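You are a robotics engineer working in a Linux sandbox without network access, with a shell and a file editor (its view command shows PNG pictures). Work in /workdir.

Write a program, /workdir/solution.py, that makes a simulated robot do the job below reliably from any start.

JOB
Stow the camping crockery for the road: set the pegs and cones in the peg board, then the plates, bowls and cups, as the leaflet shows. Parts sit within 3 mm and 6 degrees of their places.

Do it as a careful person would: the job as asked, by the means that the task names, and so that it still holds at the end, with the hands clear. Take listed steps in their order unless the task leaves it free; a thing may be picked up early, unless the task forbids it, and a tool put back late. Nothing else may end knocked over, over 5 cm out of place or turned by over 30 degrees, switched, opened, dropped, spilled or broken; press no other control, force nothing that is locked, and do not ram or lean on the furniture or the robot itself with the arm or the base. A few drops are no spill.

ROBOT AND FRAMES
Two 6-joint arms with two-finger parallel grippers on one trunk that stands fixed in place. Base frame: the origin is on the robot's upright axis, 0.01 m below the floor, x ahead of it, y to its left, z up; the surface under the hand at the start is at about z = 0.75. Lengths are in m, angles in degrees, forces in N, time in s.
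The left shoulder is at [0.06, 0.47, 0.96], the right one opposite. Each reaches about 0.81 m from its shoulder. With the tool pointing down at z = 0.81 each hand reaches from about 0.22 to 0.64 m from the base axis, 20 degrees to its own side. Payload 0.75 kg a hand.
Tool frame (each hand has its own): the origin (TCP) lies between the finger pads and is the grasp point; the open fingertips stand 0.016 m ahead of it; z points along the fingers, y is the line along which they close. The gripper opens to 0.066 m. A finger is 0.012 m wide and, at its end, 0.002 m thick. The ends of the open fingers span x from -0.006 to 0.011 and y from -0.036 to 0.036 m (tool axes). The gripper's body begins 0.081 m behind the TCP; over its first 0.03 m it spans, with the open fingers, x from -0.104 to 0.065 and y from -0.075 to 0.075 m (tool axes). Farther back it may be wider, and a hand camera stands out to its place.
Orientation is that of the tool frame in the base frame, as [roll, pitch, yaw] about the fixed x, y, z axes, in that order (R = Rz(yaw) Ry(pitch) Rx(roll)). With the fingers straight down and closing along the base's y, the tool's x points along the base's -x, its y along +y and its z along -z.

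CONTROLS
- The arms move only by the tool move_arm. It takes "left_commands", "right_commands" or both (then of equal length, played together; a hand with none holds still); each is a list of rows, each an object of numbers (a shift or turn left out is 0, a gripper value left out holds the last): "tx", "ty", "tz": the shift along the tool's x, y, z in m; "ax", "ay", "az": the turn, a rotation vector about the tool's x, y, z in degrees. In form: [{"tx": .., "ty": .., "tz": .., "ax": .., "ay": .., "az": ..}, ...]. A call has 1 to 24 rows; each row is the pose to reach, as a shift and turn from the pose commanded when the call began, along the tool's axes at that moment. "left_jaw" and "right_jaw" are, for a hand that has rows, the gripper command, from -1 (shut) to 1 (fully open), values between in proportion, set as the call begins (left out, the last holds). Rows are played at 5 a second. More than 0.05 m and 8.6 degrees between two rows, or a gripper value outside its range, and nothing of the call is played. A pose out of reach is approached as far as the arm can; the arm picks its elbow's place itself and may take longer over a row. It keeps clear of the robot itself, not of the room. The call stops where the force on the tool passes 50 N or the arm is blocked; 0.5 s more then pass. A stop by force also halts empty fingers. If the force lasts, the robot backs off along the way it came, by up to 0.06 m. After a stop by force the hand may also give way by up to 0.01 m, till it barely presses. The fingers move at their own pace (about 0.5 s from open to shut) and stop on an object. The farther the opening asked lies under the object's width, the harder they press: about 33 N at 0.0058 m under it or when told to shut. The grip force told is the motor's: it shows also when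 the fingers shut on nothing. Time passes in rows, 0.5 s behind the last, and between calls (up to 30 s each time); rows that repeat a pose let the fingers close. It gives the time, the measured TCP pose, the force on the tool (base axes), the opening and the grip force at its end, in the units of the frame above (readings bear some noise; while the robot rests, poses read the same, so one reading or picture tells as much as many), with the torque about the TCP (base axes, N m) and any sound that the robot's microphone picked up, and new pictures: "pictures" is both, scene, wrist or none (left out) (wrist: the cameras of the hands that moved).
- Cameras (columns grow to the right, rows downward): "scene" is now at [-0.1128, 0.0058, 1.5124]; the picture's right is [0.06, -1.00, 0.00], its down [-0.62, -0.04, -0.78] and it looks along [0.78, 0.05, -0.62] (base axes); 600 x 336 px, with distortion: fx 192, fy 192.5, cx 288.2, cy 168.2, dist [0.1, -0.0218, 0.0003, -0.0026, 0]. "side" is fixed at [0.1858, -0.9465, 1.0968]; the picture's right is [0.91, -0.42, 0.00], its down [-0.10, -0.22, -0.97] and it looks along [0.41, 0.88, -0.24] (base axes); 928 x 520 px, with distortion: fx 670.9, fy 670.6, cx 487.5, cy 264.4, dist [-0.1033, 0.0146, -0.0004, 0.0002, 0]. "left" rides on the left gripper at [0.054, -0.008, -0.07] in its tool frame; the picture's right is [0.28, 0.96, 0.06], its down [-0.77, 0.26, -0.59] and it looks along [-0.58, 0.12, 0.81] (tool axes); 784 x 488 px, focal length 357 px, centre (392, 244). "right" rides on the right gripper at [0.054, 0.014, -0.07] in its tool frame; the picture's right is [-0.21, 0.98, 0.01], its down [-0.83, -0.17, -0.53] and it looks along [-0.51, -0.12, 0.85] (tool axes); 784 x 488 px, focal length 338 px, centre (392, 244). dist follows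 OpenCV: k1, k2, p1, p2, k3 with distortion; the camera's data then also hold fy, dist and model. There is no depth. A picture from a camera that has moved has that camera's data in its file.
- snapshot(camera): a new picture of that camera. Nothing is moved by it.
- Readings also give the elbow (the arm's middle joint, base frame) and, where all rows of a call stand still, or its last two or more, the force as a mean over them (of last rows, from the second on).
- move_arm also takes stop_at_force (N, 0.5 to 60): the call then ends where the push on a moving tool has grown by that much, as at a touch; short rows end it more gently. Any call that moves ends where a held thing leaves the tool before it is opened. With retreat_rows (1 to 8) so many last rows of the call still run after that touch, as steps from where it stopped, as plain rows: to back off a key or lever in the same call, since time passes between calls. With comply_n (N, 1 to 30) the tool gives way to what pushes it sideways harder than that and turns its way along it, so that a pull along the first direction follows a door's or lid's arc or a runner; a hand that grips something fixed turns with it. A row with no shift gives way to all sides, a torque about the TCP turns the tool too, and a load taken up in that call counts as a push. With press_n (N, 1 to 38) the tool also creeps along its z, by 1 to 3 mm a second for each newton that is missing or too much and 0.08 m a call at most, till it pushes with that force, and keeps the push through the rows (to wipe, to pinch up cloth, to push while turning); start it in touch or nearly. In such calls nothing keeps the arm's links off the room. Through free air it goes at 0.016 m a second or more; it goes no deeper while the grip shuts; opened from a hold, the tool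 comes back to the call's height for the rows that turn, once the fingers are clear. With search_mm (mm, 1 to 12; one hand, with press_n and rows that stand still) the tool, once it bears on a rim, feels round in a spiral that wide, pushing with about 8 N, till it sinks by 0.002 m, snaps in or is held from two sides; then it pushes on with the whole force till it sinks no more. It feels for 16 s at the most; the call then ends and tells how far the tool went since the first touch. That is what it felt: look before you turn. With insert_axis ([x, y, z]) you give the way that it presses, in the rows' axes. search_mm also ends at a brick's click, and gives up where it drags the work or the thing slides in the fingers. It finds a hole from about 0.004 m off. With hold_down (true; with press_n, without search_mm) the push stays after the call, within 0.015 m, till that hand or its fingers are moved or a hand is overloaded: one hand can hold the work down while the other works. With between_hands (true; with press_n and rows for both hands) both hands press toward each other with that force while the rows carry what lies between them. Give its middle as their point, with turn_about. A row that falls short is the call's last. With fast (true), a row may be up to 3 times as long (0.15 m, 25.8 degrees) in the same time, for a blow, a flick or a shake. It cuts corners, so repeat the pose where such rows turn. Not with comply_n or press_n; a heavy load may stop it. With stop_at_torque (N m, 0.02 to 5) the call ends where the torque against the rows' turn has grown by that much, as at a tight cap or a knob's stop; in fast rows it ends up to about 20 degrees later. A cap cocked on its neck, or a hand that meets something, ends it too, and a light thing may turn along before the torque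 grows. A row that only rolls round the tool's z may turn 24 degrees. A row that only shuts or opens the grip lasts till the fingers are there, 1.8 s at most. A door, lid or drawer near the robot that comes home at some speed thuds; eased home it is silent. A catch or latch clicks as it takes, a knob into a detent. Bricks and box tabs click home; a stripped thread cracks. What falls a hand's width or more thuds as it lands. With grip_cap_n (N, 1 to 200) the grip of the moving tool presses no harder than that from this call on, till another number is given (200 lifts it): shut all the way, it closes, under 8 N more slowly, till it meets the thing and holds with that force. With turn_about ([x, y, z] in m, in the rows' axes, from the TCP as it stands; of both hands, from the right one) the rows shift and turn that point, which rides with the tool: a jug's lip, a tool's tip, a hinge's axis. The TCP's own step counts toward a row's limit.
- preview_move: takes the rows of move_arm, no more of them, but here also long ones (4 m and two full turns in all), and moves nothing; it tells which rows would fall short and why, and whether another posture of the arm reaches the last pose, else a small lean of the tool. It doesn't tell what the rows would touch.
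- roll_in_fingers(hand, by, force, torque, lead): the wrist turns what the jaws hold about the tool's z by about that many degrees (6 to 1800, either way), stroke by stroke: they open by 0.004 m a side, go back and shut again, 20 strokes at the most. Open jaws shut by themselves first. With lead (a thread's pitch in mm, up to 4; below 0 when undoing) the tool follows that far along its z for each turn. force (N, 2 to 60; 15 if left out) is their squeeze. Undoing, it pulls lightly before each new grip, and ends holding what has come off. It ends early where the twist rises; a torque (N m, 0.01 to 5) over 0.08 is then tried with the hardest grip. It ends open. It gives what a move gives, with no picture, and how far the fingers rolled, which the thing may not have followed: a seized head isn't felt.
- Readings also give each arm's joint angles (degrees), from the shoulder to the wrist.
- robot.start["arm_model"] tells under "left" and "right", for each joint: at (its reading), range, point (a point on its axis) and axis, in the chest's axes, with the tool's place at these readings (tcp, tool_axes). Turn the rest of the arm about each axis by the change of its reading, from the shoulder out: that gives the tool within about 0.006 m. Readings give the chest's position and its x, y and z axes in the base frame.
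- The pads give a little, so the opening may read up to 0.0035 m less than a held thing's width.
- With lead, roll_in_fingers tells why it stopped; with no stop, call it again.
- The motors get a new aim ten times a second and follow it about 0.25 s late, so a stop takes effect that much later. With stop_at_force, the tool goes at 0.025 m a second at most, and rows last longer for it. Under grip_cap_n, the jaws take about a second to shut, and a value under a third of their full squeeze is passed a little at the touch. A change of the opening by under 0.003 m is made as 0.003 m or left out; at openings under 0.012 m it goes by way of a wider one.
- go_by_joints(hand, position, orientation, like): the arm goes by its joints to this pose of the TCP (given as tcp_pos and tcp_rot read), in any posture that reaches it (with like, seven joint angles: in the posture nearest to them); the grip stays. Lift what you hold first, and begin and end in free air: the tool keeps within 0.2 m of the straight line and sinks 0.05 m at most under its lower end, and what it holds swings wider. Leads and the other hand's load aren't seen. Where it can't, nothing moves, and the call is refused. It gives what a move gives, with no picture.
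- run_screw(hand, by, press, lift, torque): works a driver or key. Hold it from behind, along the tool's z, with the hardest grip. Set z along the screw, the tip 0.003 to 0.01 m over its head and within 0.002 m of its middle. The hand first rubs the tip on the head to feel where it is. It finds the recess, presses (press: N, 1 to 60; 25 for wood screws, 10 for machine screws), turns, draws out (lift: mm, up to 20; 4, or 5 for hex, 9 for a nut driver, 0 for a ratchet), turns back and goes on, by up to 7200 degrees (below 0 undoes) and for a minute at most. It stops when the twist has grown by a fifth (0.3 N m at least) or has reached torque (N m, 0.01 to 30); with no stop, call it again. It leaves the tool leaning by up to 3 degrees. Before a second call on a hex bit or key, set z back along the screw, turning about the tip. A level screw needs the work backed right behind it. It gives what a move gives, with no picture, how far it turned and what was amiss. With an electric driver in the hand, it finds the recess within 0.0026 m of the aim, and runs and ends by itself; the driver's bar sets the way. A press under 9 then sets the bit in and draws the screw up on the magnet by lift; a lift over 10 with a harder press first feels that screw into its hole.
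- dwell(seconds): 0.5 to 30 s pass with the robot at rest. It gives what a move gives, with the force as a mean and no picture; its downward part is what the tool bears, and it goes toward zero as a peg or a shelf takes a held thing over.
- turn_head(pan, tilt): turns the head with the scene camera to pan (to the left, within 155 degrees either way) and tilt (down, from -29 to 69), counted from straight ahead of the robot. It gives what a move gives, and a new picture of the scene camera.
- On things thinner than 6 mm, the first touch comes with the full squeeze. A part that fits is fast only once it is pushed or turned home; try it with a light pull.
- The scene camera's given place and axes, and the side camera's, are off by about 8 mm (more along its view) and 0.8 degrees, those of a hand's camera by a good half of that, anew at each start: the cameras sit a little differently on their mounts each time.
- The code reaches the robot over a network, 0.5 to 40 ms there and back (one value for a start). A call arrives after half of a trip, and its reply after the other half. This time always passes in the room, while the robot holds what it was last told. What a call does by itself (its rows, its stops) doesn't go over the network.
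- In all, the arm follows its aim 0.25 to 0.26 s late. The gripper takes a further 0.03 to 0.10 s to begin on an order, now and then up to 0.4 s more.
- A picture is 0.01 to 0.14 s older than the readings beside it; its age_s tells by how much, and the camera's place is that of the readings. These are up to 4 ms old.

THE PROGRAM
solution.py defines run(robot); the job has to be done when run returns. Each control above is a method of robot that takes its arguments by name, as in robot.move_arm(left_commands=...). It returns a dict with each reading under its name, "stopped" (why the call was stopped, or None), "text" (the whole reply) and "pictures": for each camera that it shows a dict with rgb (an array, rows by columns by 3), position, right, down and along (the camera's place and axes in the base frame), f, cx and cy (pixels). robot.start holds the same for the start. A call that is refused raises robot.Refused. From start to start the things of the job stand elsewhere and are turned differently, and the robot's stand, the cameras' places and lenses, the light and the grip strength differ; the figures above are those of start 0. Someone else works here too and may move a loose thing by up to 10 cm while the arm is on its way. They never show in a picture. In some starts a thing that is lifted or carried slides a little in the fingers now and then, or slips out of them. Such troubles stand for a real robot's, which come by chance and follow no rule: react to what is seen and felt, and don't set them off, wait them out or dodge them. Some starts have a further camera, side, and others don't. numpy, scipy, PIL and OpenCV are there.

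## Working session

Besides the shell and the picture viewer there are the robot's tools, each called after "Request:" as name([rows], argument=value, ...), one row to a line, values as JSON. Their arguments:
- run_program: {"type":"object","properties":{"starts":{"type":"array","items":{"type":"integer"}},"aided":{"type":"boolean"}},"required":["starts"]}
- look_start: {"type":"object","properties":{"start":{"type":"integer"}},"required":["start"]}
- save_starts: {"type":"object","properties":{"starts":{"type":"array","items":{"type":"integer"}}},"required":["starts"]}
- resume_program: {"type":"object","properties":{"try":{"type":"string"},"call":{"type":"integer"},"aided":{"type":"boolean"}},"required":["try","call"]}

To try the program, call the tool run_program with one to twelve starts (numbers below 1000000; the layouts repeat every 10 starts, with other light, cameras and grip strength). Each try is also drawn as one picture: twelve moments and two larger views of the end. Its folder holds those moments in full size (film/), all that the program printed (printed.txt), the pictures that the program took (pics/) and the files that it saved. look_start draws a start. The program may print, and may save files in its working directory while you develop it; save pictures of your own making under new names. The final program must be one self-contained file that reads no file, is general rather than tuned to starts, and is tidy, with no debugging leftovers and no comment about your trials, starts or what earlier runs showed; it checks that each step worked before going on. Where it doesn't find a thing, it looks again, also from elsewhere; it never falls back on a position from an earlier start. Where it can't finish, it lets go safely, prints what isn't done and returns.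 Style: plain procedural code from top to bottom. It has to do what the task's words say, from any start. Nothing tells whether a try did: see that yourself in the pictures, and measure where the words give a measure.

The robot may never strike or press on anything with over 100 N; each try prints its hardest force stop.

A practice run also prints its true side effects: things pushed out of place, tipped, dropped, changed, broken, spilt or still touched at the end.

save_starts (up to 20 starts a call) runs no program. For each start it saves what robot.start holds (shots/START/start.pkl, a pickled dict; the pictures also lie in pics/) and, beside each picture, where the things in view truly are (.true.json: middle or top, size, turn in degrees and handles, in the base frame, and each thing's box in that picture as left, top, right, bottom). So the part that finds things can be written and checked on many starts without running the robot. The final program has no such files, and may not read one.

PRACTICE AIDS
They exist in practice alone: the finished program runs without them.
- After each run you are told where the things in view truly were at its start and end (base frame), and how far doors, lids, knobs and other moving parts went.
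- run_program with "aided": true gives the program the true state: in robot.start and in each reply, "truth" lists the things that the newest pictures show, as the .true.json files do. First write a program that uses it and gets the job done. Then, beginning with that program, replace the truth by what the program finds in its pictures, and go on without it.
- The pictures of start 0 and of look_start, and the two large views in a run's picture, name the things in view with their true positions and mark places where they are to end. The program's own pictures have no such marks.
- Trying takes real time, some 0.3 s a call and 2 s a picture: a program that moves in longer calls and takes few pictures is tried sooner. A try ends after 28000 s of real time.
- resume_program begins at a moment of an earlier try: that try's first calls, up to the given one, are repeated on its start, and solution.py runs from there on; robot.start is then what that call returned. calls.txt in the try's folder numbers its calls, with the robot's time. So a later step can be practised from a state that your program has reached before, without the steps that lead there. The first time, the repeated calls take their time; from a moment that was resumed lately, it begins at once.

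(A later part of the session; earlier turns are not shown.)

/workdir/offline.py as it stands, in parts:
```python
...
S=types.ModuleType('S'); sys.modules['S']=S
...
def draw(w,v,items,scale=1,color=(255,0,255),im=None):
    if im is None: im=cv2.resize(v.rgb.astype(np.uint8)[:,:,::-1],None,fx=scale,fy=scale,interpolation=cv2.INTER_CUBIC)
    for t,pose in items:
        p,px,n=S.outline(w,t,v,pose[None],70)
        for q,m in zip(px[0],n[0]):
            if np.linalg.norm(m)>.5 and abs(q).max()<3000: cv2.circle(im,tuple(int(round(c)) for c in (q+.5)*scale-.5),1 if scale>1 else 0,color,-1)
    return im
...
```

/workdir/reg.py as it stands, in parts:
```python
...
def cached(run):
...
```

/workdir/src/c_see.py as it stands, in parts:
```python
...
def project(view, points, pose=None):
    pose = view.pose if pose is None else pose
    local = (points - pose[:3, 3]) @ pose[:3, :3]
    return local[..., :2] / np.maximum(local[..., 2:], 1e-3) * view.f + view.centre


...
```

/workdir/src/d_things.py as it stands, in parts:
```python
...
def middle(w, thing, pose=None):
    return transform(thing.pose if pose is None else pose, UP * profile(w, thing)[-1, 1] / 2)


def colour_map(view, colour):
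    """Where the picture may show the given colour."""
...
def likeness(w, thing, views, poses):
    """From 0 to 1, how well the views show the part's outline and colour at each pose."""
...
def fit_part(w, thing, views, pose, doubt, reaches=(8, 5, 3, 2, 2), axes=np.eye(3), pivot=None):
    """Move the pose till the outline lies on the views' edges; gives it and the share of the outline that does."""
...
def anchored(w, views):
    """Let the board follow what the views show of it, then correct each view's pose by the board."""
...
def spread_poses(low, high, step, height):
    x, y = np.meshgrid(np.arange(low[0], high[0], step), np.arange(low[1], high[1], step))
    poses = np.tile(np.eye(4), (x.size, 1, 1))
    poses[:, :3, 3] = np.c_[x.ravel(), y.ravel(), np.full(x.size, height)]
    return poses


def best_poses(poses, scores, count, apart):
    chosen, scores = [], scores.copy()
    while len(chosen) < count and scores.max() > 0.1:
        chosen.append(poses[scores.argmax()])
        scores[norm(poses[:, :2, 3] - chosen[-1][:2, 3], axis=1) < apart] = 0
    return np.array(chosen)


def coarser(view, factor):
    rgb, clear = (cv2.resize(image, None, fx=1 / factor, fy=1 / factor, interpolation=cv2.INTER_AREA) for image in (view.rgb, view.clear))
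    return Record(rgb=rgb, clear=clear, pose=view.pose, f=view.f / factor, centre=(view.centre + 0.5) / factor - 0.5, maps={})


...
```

```bash
cd /workdir && cat src/g_*.py src/h_*.py src/t4.py src/devlog.py
```

```text
# ---------------------------------------------------------------- choosing grips

PAD = np.array([0.0035, 0, 0.006])
TIP = np.array([0.0035, 0, 0.0163])
JAW_OPENING = {'peg': 0.028, 'cone': OPENING, 'plate': 0.018, 'bowl': 0.02, 'cup': OPENING}
SQUEEZE = {'peg': 200, 'cone': 200, 'plate': 200, 'bowl': 200, 'cup': 16}
BACK_OFF = frame([0, 0, -0.045])
TOO_AWKWARD = 12


def nested(w, pose):
    """Whether a dish at this pose sits in one that is stowed."""
    return any(other.place and other.kind in DISHES and norm(pose[:3, 3] - other.place.pose[:3, 3] - 0.014 * UP) < 0.011 for other in w.things)


def is_near(pose, target):
    return norm((pose - target)[:3, 3]) < 0.012 and pose[2, 2] > np.cos(10 * DEG)


def grips(w, thing, source, target):
    """Ways to hold a part: a cost, and the tool's pose in the part's frame before and after the fingers shut."""
    shape = profile(w, thing)
    if thing.kind in DISHES:
        wall = unit(shape[1] - shape[0])
        depth = 0.013 + NESTING[thing.kind] if nested(w, source) else 0.0115 if nested(w, target) else 0.019
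        radius, height = shape[1] - (depth + PAD[2] - TIP[2]) * wall - [1.8 * MM * (1 - nested(w, source)), 0]
        on_rim = {(extra, roll): tool_pose([-radius, 0, height], 0, np.arctan2(*wall) + extra * DEG, roll * DEG) @ frame(-PAD)
                  for extra in ([0] if is_near(source, target) else [-8, 0, 8, 16, 24]) for roll in (-90, 90)}
        return [((extra / 14) ** 2, pose, on_rim[0, roll]) for (extra, roll), pose in on_rim.items()]
    height = {'peg': 0.047 * w.scale, 'cone': 0.016, 'cup': shape[-1, 1] - 0.015}[thing.kind]
    across = {tilt: tool_pose(UP * height, 0, tilt * DEG) @ frame(-PAD) for tilt in range(-66, 73, 6)}
    return [(((tilt - 15) / 45) ** 2, pose, pose) for tilt, pose in across.items()]


def best_side(w, arm, thing, pose, grip):
    """From which side of the part, standing or lying at this pose, the hand best holds it: (cost, tool pose)."""
    axis, options = pose[:3, 2], []
    upright = abs(axis[2]) > 0.9 or thing.kind in DISHES
    level = unit(np.cross(axis, heading(bearing(arm, pose[:3, 3])) if upright else UP))
    facing = frame(pose[:3, 3], np.c_[np.cross(level, axis), level, axis])
    for turn in range(-175, 176, 7) if upright else (0, 180):
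        tool = facing @ frame(axes=rotation(UP * turn * DEG)) @ grip
        options.append((posture(arm, tool)[1] if tool[2, 2] < -0.25 else np.inf, tool))
    stack = [each for each in w.things if each is thing or each.pose is not None and norm(each.pose[:2, 3] - pose[:2, 3]) < 0.01]
    return cheapest(options, lambda tool: posture(arm, tool @ BACK_OFF)[1] / 4 + crowding(
        w, arm, [between(tool, tool @ BACK_OFF, part) for part in (0, 0.3, 0.6, 1)], JAW_OPENING[thing.kind], stack))


def plan_carry(w, thing, source, place):
    """The best way to take a part from a pose to a place in one grip: its cost, the arm and the tool's poses."""
    best, target = Record(cost=TOO_AWKWARD, arm=None), place.pose
    for arm, (cost, loose, shut) in product(w.arms, sorted(grips(w, thing, source, target), key=first_of)):
        if max(norm((pose[:3, 3] - arm.shoulder)[:2]) for pose in (source, target)) < 0.86 and cost < best.cost:
            put_cost, put = best_side(w, arm, thing, target, shut)
            if cost + put_cost < best.cost:
                take_cost, take = best_side(w, arm, thing, source, loose)
                if cost + put_cost + take_cost < best.cost:
                    best = Record(cost=cost + put_cost + take_cost, arm=arm, thing=thing, place=place,
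                                  take=take, held=take @ inv(loose) @ shut, put=put)
    return best


def free_spare_holes(w):
    return [spare for spare in w.spare_holes if gap_to_parts(w, spare.pose[None, :3, 3] + 0.01 * UP) > 0.029]


def plan_step(w, things, place):
    """The next carry that brings one of the parts to the place, or to a spare hole from which another grip does."""
    direct = min((plan_carry(w, thing, thing.pose, place) for thing in things), key=lambda carry: carry.cost)
    best = direct.cost if direct.arm else np.inf, direct
    for spare in free_spare_holes(w) if things[0].kind in PINNED else []:
        if best[0] > 3:
            onward = plan_carry(w, things[0], spare.pose, place)
            for thing in things if onward.arm else []:
                carry = plan_carry(w, thing, thing.pose, spare)
                if carry.arm:
                    best = min(best, (2.5 + max(carry.cost, onward.cost), carry), key=first_of)
    if not best[1].arm:
        raise Trouble('no grip takes it to its place')
    return best[1]


# ---------------------------------------------------------------- taking and putting

IN_FINGERS = np.array([4 * MM, MM, 4 * MM, 3 * DEG, 8 * DEG, 3 * DEG])


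def offset_from(pose, target):
    """How far a part lies beside its target and above it, and by what angle it leans."""
    return norm(pose[:2, 3] - target[:2, 3]), pose[2, 3] - target[2, 3], norm(turn_onto(pose[:3, 2], target[:3, 2]))


def settle(w, arm, goal, point, tolerance):
    """Correct the tool's pose until a point that rides with it stands within tolerance over its goal."""
    for _ in range(4):
        miss = transform(arm.pose, point) - transform(goal, point)
        print('   settle', six(miss))  #DEV
        if norm(miss * [1, 1, 0.4]) < tolerance:
            return
        move(w, arm, goal, pace=0.008)


def take(w, carry):
    """Pick the part up, after checking that it still is where it was seen."""
    arm, thing = carry.arm, carry.thing
    set_jaw(w, arm, JAW_OPENING[thing.kind], 1, grip_cap_n=SQUEEZE[thing.kind])
    travel(w, arm, carry.take @ BACK_OFF)
    views = [snapshot(w, arm)]
    starts = [shifted(thing.pose, MM * np.array([x, y, 0])) for x, y in product((0, -5, 5), repeat=2)]
    pose, share = best_fit(w, thing, views, starts, LOOSE * [0.6, 0.6, 0.6, 0.1, 0.1, 0.1])
    print('  before grip', LOG.n, six(pose_error(pose, thing.pose)), '%.2f %.2f' % (share, likeness(w, thing, views, pose[None])[0])); mark(w, views[0], thing, pose)  #DEV
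    if share < 0.65:
        lose(thing)
        raise Trouble('it is not where it was')
    shift = pose[:3, 3] - thing.pose[:3, 3]
    thing.pose, goal = shifted(thing.pose, shift), shifted(carry.take, shift)
    move(w, arm, goal, pace=0.015)
    settle(w, arm, goal, PAD, 1.5 * MM)
    grip = inv(carry.held) @ carry.take @ inv(arm.pose) @ thing.pose
    set_jaw(w, arm, 0, 5)
    print('  shut', LOG.n, six([arm.gap]), arm.squeeze, six(pose_error(arm.pose, goal)))  #DEV
    grip[1, 3] = (inv(shifted(carry.held, shift)) @ thing.pose)[1, 3]
    if arm.gap < (0.8 * MM if thing.kind in DISHES else profile(w, thing)[0, 0]):
        lose(thing)
        raise Trouble('the fingers shut on nothing')
    arm.held, arm.grip, arm.held_gap, thing.holder = thing, grip, arm.gap, arm


def see_held(w, arm):
    """Measure with both cameras how the part lies in the fingers; tells whether they could."""
    thing, views = arm.held, both_views(w)
    pad = transform(arm.pose, PAD)
    starts = [shifted(turn_about(pad, arm.pose[:3, 1] * turn * DEG) @ thing.pose, UP * rise * MM)
              for turn, rise in product((0, -10, 10, -22, 22, -36, 36), (0, -5, -10, -15, -20, -25, 5))]
    pose, share = best_fit(w, thing, views, starts, IN_FINGERS, axes=arm.pose[:3, :3].T, pivot=pad)
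    print('  held', LOG.n, six(as_six(frame(-PAD) @ inv(arm.pose) @ pose @ inv(arm.grip) @ frame(PAD))), '%.2f %.2f' % (share, likeness(w, thing, views, pose[None])[0]), *[v.fix for v in views], six([arm.gap])); [mark(w, v, thing, pose) for v in views]  #DEV
    if share > 0.6:
        thing.pose, arm.grip = pose, inv(arm.pose) @ pose
    return share > 0.6


def tool_over(arm, near, target, height):
    """The tool's pose, turned least from near, that holds the part upright at a height over the target."""
    tool = frame(axes=rotation(turn_onto((near @ arm.grip)[:3, 2], target[:3, 2]))) @ near
    return shifted(tool, target[:3, 3] + UP * height - (tool @ arm.grip)[:3, 3])


# Heights over its place at which a part arrives, is lined up, and is checked on its way down.
DESCENTS = {'peg': (30, 17, 11, 5, -2), 'cone': (30, 17, 11, 5, -2), 'plate': (90, 54, 35, 18, 8, 3, 0),
            'bowl': (90, 34, 18, 8, 3, 0), 'cup': (60, 15, 3, -1)}


def release_height(w, carry):
    """How high over its place a dish has to be let go, so that the fingers don't touch the dish under it."""
    if carry.is_stack or not nested(w, carry.place.pose):
        return -np.inf
    foot, rim = profile(w, carry.thing)
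    wall, tip = unit(rim - foot), transform(inv(carry.arm.grip), TIP)
    depth = (rim - [norm(tip[:2]), tip[2]]) @ wall
    return (depth + 3 * MM) / wall[1] - NESTING[carry.thing.kind] * w.scale


def lower(w, carry):
    """Let the part down into its place, aiming anew at each step, till it is there or something holds it up."""
    arm, thing, target = carry.arm, carry.thing, carry.place.pose
    heights = np.unique(np.maximum(MM * w.scale * np.array(DESCENTS[thing.kind][1:]), release_height(w, carry)))[::-1]
    height = offset_from(thing.pose, target)[1]
    if thing.kind in PINNED and height > 6 * MM:
        height = heights[0]
    heights = heights[min(np.sum(heights > height + 3 * MM), len(heights) - 2):]
    lead = transform(arm.grip, -UP * PIN * w.scale) if thing.kind in PINNED else middle(w, thing, arm.grip)
    settle(w, arm, tool_over(arm, carry.put, target, heights[0]), lead, 0.9 * MM)
    for height in heights[1:]:
        for _ in range(3):
            move(w, arm, tool_over(arm, carry.put, target, height), pace=0.003, free=False)
            print('   down', six([height]), six(transform(arm.pose, lead) - target[:3, 3])[:2], six(offset_from(thing.pose, target)[1:2]), arm.force)  #DEV
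            if offset_from(thing.pose, target)[1] < max(height, 0) + 2 * MM:
                break
        else:
            return


def has_slid(carry):
    """Whether the part, as it lies in the fingers now, needs the hand elsewhere than planned."""
    change = pose_error(tool_over(carry.arm, carry.put, carry.place.pose, 0), carry.put)
    return norm(change[:3]) > 0.012 or norm(change[3:]) > 8 * DEG


def bring_over(w, carry):
    arm, target = carry.arm, carry.place.pose
    move(w, arm, shifted(arm.pose, 0.025 * UP), pace=0.005, free=False)
    if has_slid(carry):
        cost, side = best_side(w, arm, carry.thing, target, inv(arm.grip))
        print('  new side %.1f' % cost)  #DEV
        if cost > TOO_AWKWARD:
            raise Trouble('it lies askew in the fingers')
        carry.put = side
    travel(w, arm, within_reach(arm, tool_over(arm, carry.put, target, MM * DESCENTS[carry.thing.kind][0]), REACH - MM))


def watch(w, carry, turn=0):
    way = [between(carry.arm.pose, carry.put, 0.5), carry.put, carry.put @ BACK_OFF]
    look_at(w, partner(w, carry.arm), carry.place.pose[:3, 3] + 0.03 * UP, turn=turn, passing=way)


def is_down(w, carry, tolerance):
    beside, above, _ = offset_from(carry.thing.pose, carry.place.pose)
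    print('  at', six(carry.thing.pose[:3, 3] - carry.place.pose[:3, 3]), 'lean %.1f' % (_ / DEG), six([release_height(w, carry)]))  #DEV
    height = release_height(w, carry)
    return height - 1.5 * MM < above < max(height + 2.5 * MM, 4 * MM) and beside < (5 * MM if carry.thing.kind in PINNED else tolerance)


def put(w, carry):
    """Set the held part down at its place, watched by the other hand."""
    if is_near(carry.thing.pose, carry.place.pose):
        carry.put = tool_over(carry.arm, carry.arm.pose, carry.place.pose, 0)
        move(w, carry.arm, shifted(carry.arm.pose, 0.006 * UP), pace=0.003, free=False)
    else:
        bring_over(w, carry)
    watch(w, carry)
    turns = [36, -36]
    for tolerance in MM * np.array([0.7, 0.7, 0.9, 1.1, 1.3, 1.6, 2, 4]):
        while not see_held(w, carry.arm):
            if not turns:
                raise Trouble('it cannot be made out in the fingers')
            watch(w, carry, turns.pop())
        if is_down(w, carry, tolerance):
            return
        if has_slid(carry):
            bring_over(w, carry)
            watch(w, carry)
        else:
            lower(w, carry)
    raise Trouble('it does not go into its place')


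def let_go(w, arm):
    """Open the fingers, draw back, and see where the part has come to rest."""
    thing = arm.held
    arm.held = thing.holder = None
    set_jaw(w, arm, 0, grip_cap_n=1)
    set_jaw(w, arm, JAW_OPENING[thing.kind])
    move(w, arm, arm.pose @ BACK_OFF, pace=0.012)
    if thing.kind not in PINNED:
        look_at(w, arm, middle(w, thing), 0.23)
    views = both_views(w)
    starts = [shifted(frame(thing.pose[:3, 3]), MM * np.array([x, y, z])) for x, y, z in product((0, -3, 3), (0, -3, 3), (-1, -7))]
    thing.pose, share = best_fit(w, thing, views, starts, LOOSE)
    print('  put', LOG.n, '%.2f %.2f' % (share, likeness(w, thing, views, thing.pose[None])[0]), *[v.fix for v in views]); [mark(w, v, thing, thing.pose) for v in views]  #DEV
    if share < 0.65:
        lose(thing)
        raise Trouble('it did not stay where it was put')


def rise(w, arm):
    """Get a hand up and out from between the parts."""
    if arm.pose[2, 3] < w.board[2, 3] + 0.1:
        back = arm.pose if arm.held else arm.pose @ BACK_OFF
        move(w, arm, back, shifted(back, UP * max(0, w.board[2, 3] + 0.12 - back[2, 3])), pace=0.012, free=False)


def carry_out(w, carry):
    """Take the part to its place; if it will not go there, set it back."""
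    arm, source = carry.arm, Record(pose=carry.thing.pose)
    carry.is_stack = nested(w, source.pose)
    take(w, carry)
    for carry.place in (carry.place, carry.place, source):
        try:
            put(w, carry)
            break
        except Trouble as trouble:
            if not arm.held:
                raise
            print('TROUBLE held', LOG.n, trouble)  #DEV
            rise(w, arm)
            find_board(w, look_round(w, partner(w, arm), w.board[:3, 3]))
    else:
        travel(w, arm, within_reach(arm, shifted(carry.held, 0.04 * UP), REACH - MM))
        points = transform(arm.pose, np.r_[load_points(w, arm), [TIP]])
        move(w, arm, shifted(arm.pose, -UP * min(0.04, (points[:, 2] - level_under(w, points)).min())), pace=0.004, free=False)
    let_go(w, arm)


# ---------------------------------------------------------------- the job

def places_in_order(w, plan):
    """Each part's colour and pose, in the leaflet's order of steps; within a step, far from the nearer arm first."""
    cups = {plan[colour]: colour for colour in ('red', 'yellow', 'blue')}
    steps = [[('white', np.add(plan['teal'], step), 0) for step in ((1, 1), (1, -1), (-1, 1), (-1, -1))],
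             [('white', np.add(plan['orange'], step), 0) for step in ((0, 1), (0, -1), (1, 0), (-1, 0))],
             [('grey', hole, 0) for hole in cups],
             [('teal', plan['teal'], lift) for lift in (0, NESTING['plate'])],
             [('orange', plan['orange'], lift) for lift in (0, NESTING['bowl'])],
             [(colour, hole, 0) for hole, colour in cups.items()]]
    places = []
    for step in steps:
        step = [Record(colour=colour, hole=tuple(map(int, hole)), pose=frame(hole_place(w, hole) + UP * lift * w.scale)) for colour, hole, lift in step]
        shoulder = w.arms[int(np.mean([place.hole[0] for place in step]) > 2.5)].shoulder
        places += sorted(step, key=lambda place: -norm((place.pose[:3, 3] - shoulder)[:2]))
    return places


def sits_well(thing, place, tolerance):
    """Whether the part's foot and a point higher on its axis both lie within tolerance of their places."""
    misses = transform(thing.pose, np.outer([0, 0.03], UP)) - transform(place.pose, np.outer([0, 0.03], UP))
    return norm(misses * [1, 1, 0.67], axis=1).max() < tolerance and offset_from(thing.pose, place.pose)[2] < 4.5 * DEG


def is_filled(w, place):
    return any(thing.place is place for thing in w.things)


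def fill(w, place, tolerance):
    """One try at bringing a part to the place."""
    for thing in w.things:
        if thing.pose is None and thing.last is not None:
            find_again(w, thing)
    things = [thing for thing in w.things if thing.colour == place.colour and not thing.place and thing.pose is not None]
    things = [thing for thing in things if offset_from(thing.pose, place.pose)[0] < 0.02] or things
    if not things:
        raise Trouble('the part was not found')
    t0 = _tm.process_time()  #DEV
    carry = plan_step(w, things, place)
    print('CARRY', LOG.n, place.colour, place.hole, carry.arm.name, 'direct' if carry.place is place else 'relay', 'cost %.1f' % carry.cost, 'from', six(carry.thing.pose[:3, 3]), 'tilt %.0f' % (np.arccos(-carry.take[2, 2]) / DEG), 'cpu %.1f' % (_tm.process_time() - t0))  #DEV
    carry_out(w, carry)
    print('  REST', place.colour, six(carry.thing.pose[:3, 3] - carry.place.pose[:3, 3]), 'lean %.1f' % (offset_from(carry.thing.pose, carry.place.pose)[2] / DEG), 'board', six(as_six(w.board) - np.r_[w.calibration[:3], 0, 0, w.calibration[3]])[[0, 1, 5]])  #DEV
    if sits_well(carry.thing, place, tolerance):
        carry.thing.place = place


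def stow(w):
    for place in w.places:
        for tolerance in MM * np.array([1.9, 1.9, 2.1, 2.4, 2.7, 3]):
            if is_filled(w, place):
                break
            checkpoint(w, place.colour)  #DEV
            try:
                fill(w, place, tolerance)
            except Trouble as trouble:
                print('TROUBLE', LOG.n, trouble)  #DEV
                for arm in w.arms:
                    if arm.held: raise SystemError('still held')
                    rise(w, arm)
        if not is_filled(w, place): raise SystemError('not filled')


def run(robot):
    if 'STATE' in globals():
        w = restored(robot)
    else:
        w = make_world(robot)
        plan = first_look(w)
        print(plan, [t.colour for t in w.things if t.pose is None])
        print('board', w.calibration[:5] * [1000, 1000, 1000, 1 / DEG, 100], 'cost', w.fit.cost, len(w.fit.fun))
        w.places = places_in_order(w, plan)
        w.spare_holes = [Record(pose=frame(hole_place(w, (col, 0)))) for col in (2, 3, 1, 4)]
    stow(w)
    checkpoint(w, 'end')
    for arm in w.arms:
        check_parts(w, anchored(w, look_round(w, arm, hole_place(w, (2.5 - 1.2 * arm.side, 1.3)))))
    for arm in w.arms: park(w, arm)
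    print('DONE', [t.colour for t in w.things if not t.place or not sits_well(t, t.place, 2.5 * MM)])


# ---- development wrapper (not part of the final program)
import pickle as _pk, time as _tm
_run = run
class _Log:
    def __init__(s, robot):
        s.r = robot; s.Refused = robot.Refused; s.start = robot.start; s.f = open('log.pkl', 'wb'); s.n = globals().get('FIRST', 0)
        s.save('start', {}, robot.start)
    def save(s, name, k, r):
        d = dict(r); d['pictures'] = {c: {a: (b if a != 'rgb' else int(b[::7, ::7].sum())) for a, b in p.items()} for c, p in r.get('pictures', {}).items()}
        _pk.dump((name, k, d), s.f); s.f.flush()
    def __getattr__(s, name):
        def call(**k):
            try:
                r = getattr(s.r, name)(**k)
            except s.Refused as e:
                _pk.dump((name, k, {'refused': str(e), 'pictures': {}}), s.f); s.n += 1; print('REFUSED', e); raise
            s.n += 1; s.save(name, k, r); return r
        return call
def checkpoint(w, note=''):
    import copy, zlib
    class P(_pk.Pickler):
        def persistent_id(s, o):
            return 1 if o is w.robot or isinstance(o, np.ndarray) and o.size > 5000 else None
    with open('state_%d.pkl' % LOG.n, 'wb') as f: P(f).dump(w)
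    print('CHECKPOINT', LOG.n, note)
def restored(robot):
    import base64, io, zlib
    class U(_pk.Unpickler):
        def persistent_load(s, i): return None
    w = U(io.BytesIO(zlib.decompress(base64.b64decode(STATE)))).load(); w.robot = robot
    return w
def mark(w, view, thing, pose, name=''):
    im = cv2.resize(view.rgb.astype(np.uint8)[:, :, ::-1], None, fx=2, fy=2, interpolation=cv2.INTER_CUBIC)
    if pose is not None:
        p, px, n = outline(w, thing, view, pose[None], 60)
        for q, m in zip(px[0], n[0]):
            if norm(m) > .5 and abs(q).max() < 3000: cv2.circle(im, tuple(int(round(c)) for c in q * 2 + .5), 1, (255, 0, 255), -1)
    cv2.imwrite('m%04d_%s%s.jpg' % (LOG.n, view.arm.name[0], name), im[::-1, ::-1])
def six(v): return np.round(np.asarray(v) / [MM, MM, MM, DEG, DEG, DEG][:len(v)], 1)
def run(robot):
    global LOG
    t = _tm.time(); c = _tm.process_time()
    LOG = _Log(robot)
    import contextlib, traceback
    with open('out.txt', 'w', buffering=1) as f, contextlib.redirect_stdout(f):
        np.set_printoptions(suppress=True, precision=2, linewidth=200)
        try: _run(LOG)
        except Exception: print(traceback.format_exc())
    print(''.join(open('out.txt').readlines()[-1:])[-200:], end='')
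    print('real time', round(_tm.time() - t), 'cpu', round(_tm.process_time() - c))
```

```bash
cd /workdir && cat reg.py ed.py summ.sh part.sh resume.sh; cat replay.py | head -80
```

```text
from offline import *
import io,contextlib,time,resource,gc
def cached(run):
    f='v/sv_%s.pkl'%run[5:]
    if not os.path.exists(f):
        w,L=world(run); V={'left':[],'right':[]}
        for v in shots(w,L,0,40):
            arm=v.arm
            if len(V[arm.name])==8: continue
            V[arm.name].append(v); S.sight_board(w,arm,v)
            if len(V[arm.name])==8:
                for _ in range(2): arm.finger_edges=S.find_finger_edges(arm,V[arm.name]); S.calibrate(w)
        for v in V['left']+V['right']: v.rgb=v.rgb.astype(np.uint8)
        pickle.dump((w,V),open(f,'wb'))
    w,V=pickle.load(open(f,'rb'))
    for v in V['left']+V['right']: v.rgb=v.rgb.astype(np.float32)
    w.things=[S.Record(kind=k,colour=c,pose=None,holder=None,place=None) for k,c,n in S.KIT for _ in range(n)]
    return w,V
if __name__=='__main__':
  exec(os.environ.get('SET',''))
  for run in sorted(sum((glob.glob('runs/%s'%a) for a in sys.argv[1:]),[])):
    o=io.StringIO(); gc.collect()
    with contextlib.redirect_stdout(o):
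        w,V=cached(run); t0=time.time()
        if len(V['right'])<8: continue
        for arm in w.arms:
            r,l=sorted([w.board[1,3],.54*arm.side]); S.find_standing(w,S.anchored(w,V[arm.name]),[.2,r],[.86,l])
    C=[(l.split()[1][0],float(l.split()[-2]),float(l.split()[-1])) for l in o.getvalue().split('\n') if 'cand' in l]
    T=[c for c in C if c[1]>.25 and c[2]>.76]; F=[c for c in C if c not in T]
    print(run[-2:],[t.colour for t in w.things if t.pose is None],'low',*min(T,key=lambda c:c[1]),*min(T,key=lambda c:c[2]),'false',*max(F,key=lambda c:c[2],default=[0]),'%.0fs'%(time.time()-t0))
  print(resource.getrusage(resource.RUSAGE_SELF).ru_maxrss/1e3)
def sub(f,a,b):
    s=open(f).read(); assert s.count(a)==1,(f,a,s.count(a)); open(f,'w').write(s.replace(a,b))
def cut(f,a,b,new):
    s=open(f).read(); i=s.index(a); j=s.index(b,i) if b else len(s); open(f,'w').write(s[:i]+new+s[j:])
#!/bin/bash
# usage: summ.sh 013 : troubles and rests of dishes
for d in runs/$1_start*; do echo; echo -n "=== ${d#runs/} "; grep -e TROUBLE -e STOP -e SOUND -e 'Error' -e 'Trouble:' -e '  again' -e cannot -e 'REST [to]' -e REFUSED -e '  board' -e 'new side' -e 'NOT' $d/out.txt | grep -v raise | sed 's/  */ /g; s/\[ /[/; s/ board \[.*//' | awk -v n=${2:-150} '/REST/{sub(/ REST /,""); sub(/eal |range /,""); sub(/ lean /,""); printf "%s ", $0; next} {printf "\n%s ", substr($0,1,n)}'; done; echo
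#!/bin/bash
# usage: part.sh 013_start1 from to : lines between the checkpoints
awk -v a=$2 -v b=${3:-99999} '/^CHECKPOINT/{n=$2} n>=a&&n<b' runs/$1/out.txt | grep -v -e '^CHECKPOINT' -e '^  File' -e '^    [a-z~^]' -e '^     ' -e '^$' | sed 's/  */ /g; s/\[ /[/g' | awk '/^ settle/{s=$0; sub(/ settle /,"",s); printf "s%s", s; next} /^ down/{s=$0; sub(/ down /,"",s); sub(/ \[[^\[]*$/,"",s); printf " d%s", s; next} {printf "\n%s", substr($0,1,150)}'; echo
#!/bin/bash
# usage: resume.sh rundir call main.py
cd /workdir; ./build.sh $3
python3 - <<PY
import base64,zlib
open('solution.py','a').write("FIRST = $2\nSTATE = %r\n"%base64.b64encode(zlib.compress(open('$1/state_$2.pkl','rb').read())).decode())
PY
import logs,sys
# usage: replay.py rundir first last camera : replays the moves with a picture after each
d,a,b,cam=sys.argv[1],int(sys.argv[2]),int(sys.argv[3]),sys.argv[4]
L=logs.load(d); calls=[(i,L[i][1]) for i in range(a,b+1) if L[i][0]=='move_arm']
open('solution.py','w').write('''import cv2
def run(robot):
    def shot(n): cv2.imwrite('r%%s.png'%%n, robot.snapshot(camera=%r)['pictures'][%r]['rgb'][::-1,::-1,::-1])
    shot('000')
    for i,k in %r:
        robot.move_arm(**k); shot(i)
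'''%(cam,cam,calls))
```

```bash
cd /workdir && cat offline.py an25.py; cat logs.py; ls v | head -50; ls runs/014_start23 | head -20
```

```text
import glob, numpy as np, cv2, pickle, os, sys, types
import logs
np.set_printoptions(suppress=True, precision=2, linewidth=200)
S=types.ModuleType('S'); sys.modules['S']=S
exec(compile(''.join(open(f).read() for f in sorted(glob.glob('/workdir/src/[a-h]_*.py'))),'parts','exec'),S.__dict__)
S.LOG=S.Record(n=0); S.six=lambda v: np.round(np.asarray(v) / [S.MM, S.MM, S.MM, S.DEG, S.DEG, S.DEG][:len(v)], 1); S.mark=lambda *a: None
def world(run):
    L=logs.load(run); start=dict(L[0][2])
    w=S.Record(robot=None,arms=[S.make_arm(start,n) for n in ('left','right')],scale=1.0,board=S.frame([0.51,0,S.TABLE_Z+S.BOARD_THICKNESS]),things=[],places=[],spare_holes=[],holders=[])
    w.calibration=np.r_[w.board[:3,3],0,1,np.zeros(30)]
    return w,L
def shots(w,L,first=0,last=10**9):
    for i,(n,k,r) in enumerate(L):
        if i>last: return
        if 'left_tcp_pos' in r: reply=r
        if i>=max(first,1):
            for arm in w.arms:
                if arm.name in r['pictures']:
                    for a in w.arms: S.read_arm(a,reply)
                    v=S.hand_view(w,arm,logs.pic(r['pictures'][arm.name])); v.n=i
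                    yield v
def surveyed(run,count=8):
    w,L=world(run); V={'left':[],'right':[]}
    for v in shots(w,L):
        arm=v.arm; V[arm.name].append(v)
        if len(V[arm.name])<=count: S.sight_board(w,arm,v)
        if len(V[arm.name])==count:
            for _ in range(2):
                arm.finger_edges=S.find_finger_edges(arm,V[arm.name]); S.calibrate(w)
    for vs in V.values():
        for v in vs: v.pose=S.true_pose(v.arm,v.joints)@v.arm.mount
    return w,L,V
def report(w):
    print('board', w.calibration[:5] * [1000, 1000, 1000, 1 / S.DEG, 100], 'cost', w.fit.cost, len(w.fit.fun))
    for arm, own in zip(w.arms, w.calibration[5:].reshape(2, -1) * S.CALIBRATION_DOUBT):
        print(own[:6] / S.DEG, own[6:9] / S.MM, own[9:12] / S.DEG, own[12:] / S.MM)
if __name__=='__main__':
    for run in sys.argv[1:]:
        w,L,V=surveyed(run); report(w)
def draw(w,v,items,scale=1,color=(255,0,255),im=None):
    if im is None: im=cv2.resize(v.rgb.astype(np.uint8)[:,:,::-1],None,fx=scale,fy=scale,interpolation=cv2.INTER_CUBIC)
    for t,pose in items:
        p,px,n=S.outline(w,t,v,pose[None],70)
        for q,m in zip(px[0],n[0]):
            if np.linalg.norm(m)>.5 and abs(q).max()<3000: cv2.circle(im,tuple(int(round(c)) for c in (q+.5)*scale-.5),1 if scale>1 else 0,color,-1)
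    return im
def state(run,n):
    class U(pickle.Unpickler):
        def persistent_load(s,i): return None
    return U(open(f'{run}/state_{n}.pkl','rb')).load(), logs.load(run)
def show(w,v,items,name):
    cv2.imwrite('v/%s.png'%name,draw(w,v,items,2)[::-1,::-1]); return 'v/%s.png'%name
from offline import *
import io,contextlib
for run,pegs in (('23',[(.384,.283),(.388,.241),(.425,.287),(.43,.246),(.467,.292),(.471,.25),(.508,.296),(.513,.255)]),('25',[(.394,.275),(.396,.228),(.441,.277),(.444,.23),(.488,.28),(.491,.233),(.535,.283),(.538,.235)])):
    with contextlib.redirect_stdout(io.StringIO()):
        w,L=world('runs/014_start'+run); V=[]
        for v in shots(w,L,0,40):
            if v.arm.name=='left' and len(V)<8: V.append(v); S.sight_board(w,v.arm,v)
        S.anchored(w,V)
    t=S.Record(kind='peg',colour='white',pose=None,holder=None,place=None); C=[S.coarser(v,2) for v in V]
    P=S.spread_poses([.2,w.board[1,3]],[.68,.54],.0027,w.board[2,3]); A=S.likeness(w,t,V,P); B=S.likeness(w,t,C,P)
    for p in pegs:
        near=np.linalg.norm(P[:,:2,3]-p,axis=1)<.012
        q=S.spread_poses(np.subtract(p,.006),np.add(p,.006),.0004,w.board[2,3]); a=S.likeness(w,t,V,q); b=S.likeness(w,t,C,q)
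        best=P[near][B[near].argmax()]
        print(p,'fine max %.2f grid %.2f  coarse max %.2f grid %.2f'%(a.max(),A[near].max(),b.max(),B[near].max()),S.six(best[:2,3]-q[a.argmax(),:2,3]),S.fit_part(w,t,V,best,S.STANDING*.004,(5,3,2))[1])
    print([(S.six(p[:2,3]).round().astype(int).tolist(),round(S.likeness(w,t,C,p[None])[0],2)) for p in S.best_poses(P,B,12,.025)])
import pickle, glob, cv2, numpy as np, os
def load(d):
    """list of (name, kwargs, reply); pictures get 'file'"""
    out=[]
    with open(d+'/log.pkl','rb') as f:
        while True:
            try: out.append(pickle.load(f))
            except (EOFError, pickle.UnpicklingError): break
    files={}
    for c in ('left','right','scene','side'):
        files[c]=sorted(glob.glob(f'{d}/pics/*_{c}.png'),key=lambda x:int(os.path.basename(x).split('_')[0]))
    idx={c:0 for c in files}
    for n,k,r in out:
        for c,p in r['pictures'].items():
            p['file']=files[c][idx[c]] if idx[c]<len(files[c]) else None; idx[c]+=1
    return out
def pic(p):
    q=dict(p); q['rgb']=cv2.imread(p['file'])[:,:,::-1].copy()
    if int(q['rgb'][::7,::7].sum())!=p['rgb']: print('picture mismatch',p['file'])
    return q
a.png
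b.png
lay_008_start1.pkl
lay_008_start2.pkl
lay_008_start7.pkl
lay_008_start9.pkl
lay_013_start19.pkl
r13.txt
r14.txt
scenes0.png
scenes1.png
sides0.png
sides1.png
sv_013_start1.pkl
sv_013_start11.pkl
sv_013_start12.pkl
sv_013_start17.pkl
sv_013_start19.pkl
sv_013_start3.pkl
sv_013_start7.pkl
sv_013_start9.pkl
sv_014_start20.pkl
sv_014_start21.pkl
sv_014_start22.pkl
sv_014_start23.pkl
sv_014_start24.pkl
sv_014_start25.pkl
sv_014_start26.pkl
sv_014_start27.pkl
sv_014_start28.pkl
sv_014_start29.pkl
t131.png
t135.png
t142.png
t153.png
t167.png
t177.png
t181.png
t334.png
t341.png
t346.png
t378.png
t379.png
t402.png
t403.png
t423.png
t424.png
t449.png
t450.png
t486.png
calls.txt
film
film.png
log.pkl
m0054_lf0.jpg
m0054_lf1.jpg
m0054_lf2.jpg
m0074_lf0.jpg
m0074_lf1.jpg
m0074_lf2.jpg
m0077_l.jpg
m0085_l.jpg
m0085_r.jpg
m0091_l.jpg
m0091_r.jpg
m0095_l.jpg
m0095_r.jpg
m0098_l.jpg
m0105_l.jpg
m0105_r.jpg
```

```bash
cd /workdir && cat > an26.py <<'E'
from reg import *
for run in sys.argv[1:]:
    with contextlib.redirect_stdout(io.StringIO()):
        w,V=cached('runs/014_start'+run)
        for a in V: S.anchored(w,V[a])
    t=w.things[-1]
    for arm in w.arms:
        Vs=V[arm.name]; r,l=sorted([w.board[1,3],.54*arm.side])
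        P=S.spread_poses([.2,r],[.86,l],.0027,w.board[2,3])
        t0=time.time(); A=S.likeness(w,t,Vs,P); C=[S.coarser(v,2) for v in Vs]; B=S.likeness(w,t,C,P)
        for nm,sc in (('fine',A),('coarse',B)):
            out=[]
            for p in S.best_poses(P,sc,24,.012):
                near=S.spread_poses(p[:2,3]-.005,p[:2,3]+.005,.0009,p[2,3]); l=S.likeness(w,t,Vs,near)
                q,sh=S.fit_part(w,t,Vs,near[l.argmax()],S.STANDING*.003,(3,2))
                out.append('(%d,%d %.2f>%.2f %.2f %.2f)'%(*(q[:2,3]*1000),S.likeness(w,t,Vs if nm=='fine' else C,np.array([p,p]))[0],l.max(),S.likeness(w,t,Vs,q[None])[0],sh))
            print(run,arm.name,nm,*out)
E
python3 an26.py 22 23
```

```text
22 left fine (488,223 0.59>0.66 0.66 0.98) (441,230 0.53>0.57 0.58 0.98) (481,177 0.52>0.58 0.59 0.99) (389,190 0.50>0.51 0.52 0.96) (435,184 0.49>0.55 0.55 0.97) (395,236 0.47>0.56 0.57 0.94) (349,243 0.43>0.55 0.55 0.89) (806,159 0.42>0.42 0.42 0.62) (793,161 0.39>0.43 0.42 0.62) (833,155 0.39>0.39 0.39 0.66) (813,158 0.38>0.40 0.40 0.63) (859,163 0.35>0.35 0.35 0.52) (843,157 0.35>0.37 0.37 0.46) (781,162 0.34>0.37 0.38 0.59) (405,367 0.33>0.34 0.34 0.49) (835,167 0.33>0.34 0.34 0.56) (342,196 0.32>0.36 0.37 0.97) (812,170 0.32>0.32 0.32 0.48) (401,361 0.32>0.34 0.34 0.61) (765,164 0.30>0.32 0.32 0.54) (805,171 0.30>0.32 0.32 0.53) (480,234 0.28>0.31 0.30 0.53) (407,372 0.27>0.31 0.31 0.41) (789,173 0.27>0.29 0.29 0.52)
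22 left coarse (488,223 0.46>0.66 0.66 0.98) (818,160 0.42>0.38 0.38 0.50) (804,162 0.40>0.33 0.36 0.56) (793,161 0.39>0.43 0.42 0.62) (835,167 0.39>0.34 0.34 0.56) (389,190 0.38>0.51 0.52 0.96) (859,163 0.38>0.35 0.35 0.52) (395,236 0.38>0.56 0.57 0.94) (786,162 0.37>0.40 0.40 0.65) (481,177 0.37>0.58 0.59 0.99) (441,230 0.37>0.57 0.58 0.98) (405,367 0.36>0.34 0.34 0.49) (401,361 0.35>0.34 0.34 0.61) (349,243 0.35>0.55 0.55 0.89) (833,155 0.35>0.39 0.39 0.66) (806,159 0.34>0.42 0.42 0.62) (772,163 0.34>0.33 0.33 0.56) (860,165 0.33>0.30 0.31 0.55) (435,184 0.33>0.55 0.55 0.97) (813,158 0.32>0.40 0.40 0.63) (820,472 0.31>0.25 0.26 0.60) (801,462 0.30>0.24 0.24 0.52) (790,173 0.30>0.29 0.29 0.49) (824,476 0.29>0.27 0.27 0.64)
22 right fine (758,-277 0.39>0.39 0.39 0.50) (752,-276 0.37>0.38 0.38 0.51) (769,-279 0.34>0.37 0.38 0.45) (725,-279 0.30>0.30 0.30 0.41) (795,-287 0.30>0.30 0.30 0.40) (751,-288 0.30>0.29 0.29 0.35) (808,-288 0.29>0.30 0.30 0.37) (758,-250 0.29>0.29 0.29 0.25) (780,-281 0.28>0.32 0.32 0.42) (823,-289 0.28>0.28 0.28 0.46) (741,-287 0.26>0.28 0.28 0.43) (762,-289 0.26>0.28 0.28 0.30) (828,-301 0.25>0.25 0.25 0.32) (759,-132 0.24>0.25 0.25 0.23) (794,-105 0.24>0.24 0.24 0.35) (741,-274 0.24>0.30 0.31 0.43) (819,-299 0.24>0.24 0.23 0.31) (775,-134 0.24>0.24 0.24 0.30) (754,-132 0.23>0.24 0.24 0.21) (750,-249 0.23>0.26 0.26 0.25) (430,-349 0.23>0.24 0.23 0.28) (786,-146 0.22>0.23 0.22 0.52) (843,-306 0.22>0.23 0.23 0.32) (572,-435 0.22>0.22 0.20 0.26)
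22 right coarse (751,-288 0.40>0.29 0.29 0.35) (757,-277 0.39>0.39 0.39 0.50) (777,-281 0.39>0.33 0.33 0.42) (764,-278 0.38>0.39 0.39 0.49) (795,-287 0.38>0.30 0.30 0.40) (746,-275 0.37>0.34 0.35 0.50) (725,-279 0.37>0.30 0.30 0.41) (810,-289 0.37>0.29 0.29 0.39) (743,-287 0.36>0.29 0.29 0.40) (759,-132 0.35>0.25 0.25 0.23) (762,-289 0.35>0.28 0.28 0.30) (777,-135 0.34>0.23 0.24 0.34) (819,-289 0.32>0.29 0.28 0.43) (786,-146 0.32>0.23 0.22 0.52) (757,-250 0.31>0.29 0.29 0.25) (748,-249 0.30>0.25 0.26 0.25) (758,-250 0.29>0.29 0.29 0.25) (742,-133 0.29>0.20 0.20 0.26) (736,-245 0.29>0.20 0.19 0.25) (771,-252 0.29>0.22 0.22 0.20) (775,-134 0.28>0.24 0.24 0.30) (430,-349 0.28>0.24 0.23 0.28) (754,-132 0.28>0.24 0.24 0.21) (829,-301 0.27>0.25 0.25 0.32)
23 left fine (424,290 0.52>0.55 0.55 0.96) (429,248 0.44>0.45 0.45 0.91) (382,285 0.43>0.52 0.51 0.87) (507,299 0.41>0.43 0.44 0.92) (466,294 0.41>0.47 0.48 0.93) (512,257 0.37>0.47 0.47 0.91) (432,368 0.35>0.36 0.35 0.48) (801,237 0.34>0.34 0.34 0.49) (431,299 0.33>0.34 0.34 0.47) (776,240 0.32>0.33 0.33 0.43) (389,520 0.32>0.35 0.32 0.45) (378,503 0.31>0.32 0.31 0.39) (800,248 0.31>0.34 0.34 0.46) (769,241 0.30>0.32 0.32 0.46) (806,247 0.30>0.31 0.31 0.47) (405,538 0.29>0.29 0.27 0.43) (471,253 0.28>0.41 0.42 0.89) (494,526 0.28>0.28 0.25 0.64) (826,247 0.28>0.28 0.28 0.36) (443,360 0.27>0.28 0.27 0.40) (755,242 0.27>0.28 0.28 0.37) (402,516 0.27>0.32 0.29 0.75) (777,250 0.26>0.29 0.29 0.36) (432,359 0.26>0.29 0.29 0.50)
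23 left coarse (389,513 0.43>0.35 0.35 0.54) (432,368 0.41>0.36 0.35 0.48) (389,506 0.39>0.32 0.30 0.46) (424,290 0.38>0.55 0.55 0.96) (382,285 0.36>0.52 0.51 0.87) (432,360 0.36>0.29 0.29 0.49) (800,248 0.35>0.34 0.34 0.46) (777,250 0.34>0.29 0.29 0.36) (797,247 0.34>0.32 0.33 0.44) (429,248 0.34>0.45 0.45 0.91) (377,516 0.34>0.29 0.29 0.43) (388,524 0.34>0.29 0.27 0.43) (466,294 0.33>0.47 0.48 0.93) (811,248 0.33>0.30 0.30 0.42) (443,360 0.32>0.28 0.27 0.40) (776,240 0.31>0.33 0.33 0.43) (826,247 0.31>0.28 0.28 0.36) (431,299 0.31>0.34 0.34 0.47) (767,250 0.30>0.25 0.25 0.35) (581,266 0.30>0.28 0.27 0.42) (802,237 0.30>0.34 0.34 0.49) (436,373 0.30>0.30 0.32 0.33) (770,241 0.30>0.32 0.32 0.47) (440,350 0.29>0.24 0.24 0.27)
23 right fine (863,-452 0.42>0.45 0.45 0.39) (852,-444 0.35>0.40 0.38 0.41) (838,-443 0.33>0.35 0.29 0.58) (784,-140 0.33>0.34 0.34 0.49) (762,-143 0.32>0.32 0.32 0.51) (760,-15 0.31>0.31 0.31 0.33) (775,-150 0.29>0.29 0.29 0.49) (820,-132 0.28>0.29 0.28 0.43) (815,-144 0.28>0.29 0.29 0.45) (789,-139 0.28>0.32 0.33 0.42) (613,-348 0.28>0.29 0.29 0.37) (523,-334 0.27>0.28 0.27 0.34) (569,-293 0.27>0.28 0.28 0.31) (753,-145 0.27>0.30 0.30 0.48) (818,-144 0.27>0.28 0.28 0.46) (793,11 0.26>0.26 0.26 0.42) (830,-131 0.25>0.27 0.26 0.44) (653,-300 0.25>0.26 0.26 0.45) (769,-15 0.25>0.26 0.26 0.31) (783,-150 0.24>0.28 0.28 0.47) (522,-332 0.24>0.26 0.27 0.31) (595,-221 0.24>0.24 0.24 0.43) (792,-24 0.24>0.24 0.23 0.66) (310,-176 0.23>0.23 0.23 0.31)
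23 right coarse (863,-452 0.47>0.45 0.45 0.39) (760,-15 0.41>0.31 0.31 0.33) (849,-443 0.40>0.38 0.38 0.43) (775,-150 0.38>0.29 0.29 0.49) (769,-15 0.37>0.26 0.26 0.31) (762,-143 0.36>0.32 0.32 0.51) (780,-150 0.36>0.29 0.29 0.49) (751,-20 0.35>0.23 0.24 0.38) (613,-348 0.35>0.29 0.29 0.37) (757,-17 0.35>0.31 0.30 0.38) (838,-443 0.35>0.35 0.29 0.58) (782,-15 0.34>0.24 0.23 0.43) (785,-140 0.34>0.34 0.34 0.47) (811,-144 0.34>0.29 0.29 0.43) (523,-334 0.33>0.28 0.27 0.34) (595,-221 0.32>0.24 0.24 0.43) (365,-196 0.32>0.23 0.23 0.32) (569,-293 0.31>0.28 0.28 0.31) (780,-140 0.31>0.34 0.33 0.53) (816,-144 0.31>0.29 0.29 0.44) (731,-22 0.31>0.24 0.21 0.54) (740,-280 0.29>0.17 0.17 0.38) (310,-176 0.29>0.23 0.23 0.31) (753,-145 0.29>0.30 0.30 0.48)
```

```bash
cd /workdir && cat > an27.py <<'E'
from reg import *
with contextlib.redirect_stdout(io.StringIO()):
    w,V=cached('runs/014_start23')
    for a in V: S.anchored(w,V[a])
t=w.things[-1]; Vs=V['left']
near=S.spread_poses([.378,.234],[.398,.254],.0005,w.board[2,3]); l=S.likeness(w,t,Vs,near); p=near[l.argmax()]
print(l.max(),p[:3,3],[round(S.likeness(w,t,[v],p[None])[0],2) for v in Vs],S.fit_part(w,t,Vs,p,S.STANDING*.003,(3,2))[1])
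ims=[]
for v in Vs:
    im=draw(w,v,[(t,p)],1); c=S.project(v,S.middle(w,t,p)).astype(int); m=np.dstack([S.colour_map(v,'white')*255]*3)
    row=[]
    for x in (im,m):
        x=cv2.copyMakeBorder(x,500,500,500,500,cv2.BORDER_CONSTANT); c2=np.clip(c+500,60,[1700,1400])
        row.append(cv2.resize(x[c2[1]-55:c2[1]+55,c2[0]-55:c2[0]+55],(200,200))[::-1,::-1])
    ims.append(np.vstack(row))
cv2.imwrite('v/a.png',np.hstack(ims))
E
python3 an27.py
```

```text
0.37169254570080695 [0.39 0.24 0.77] [np.float64(0.4), np.float64(0.0), np.float64(0.0), np.float64(0.29), np.float64(0.0), np.float64(0.18), np.float64(0.42), np.float64(0.0)] 0.8795811518324608
```

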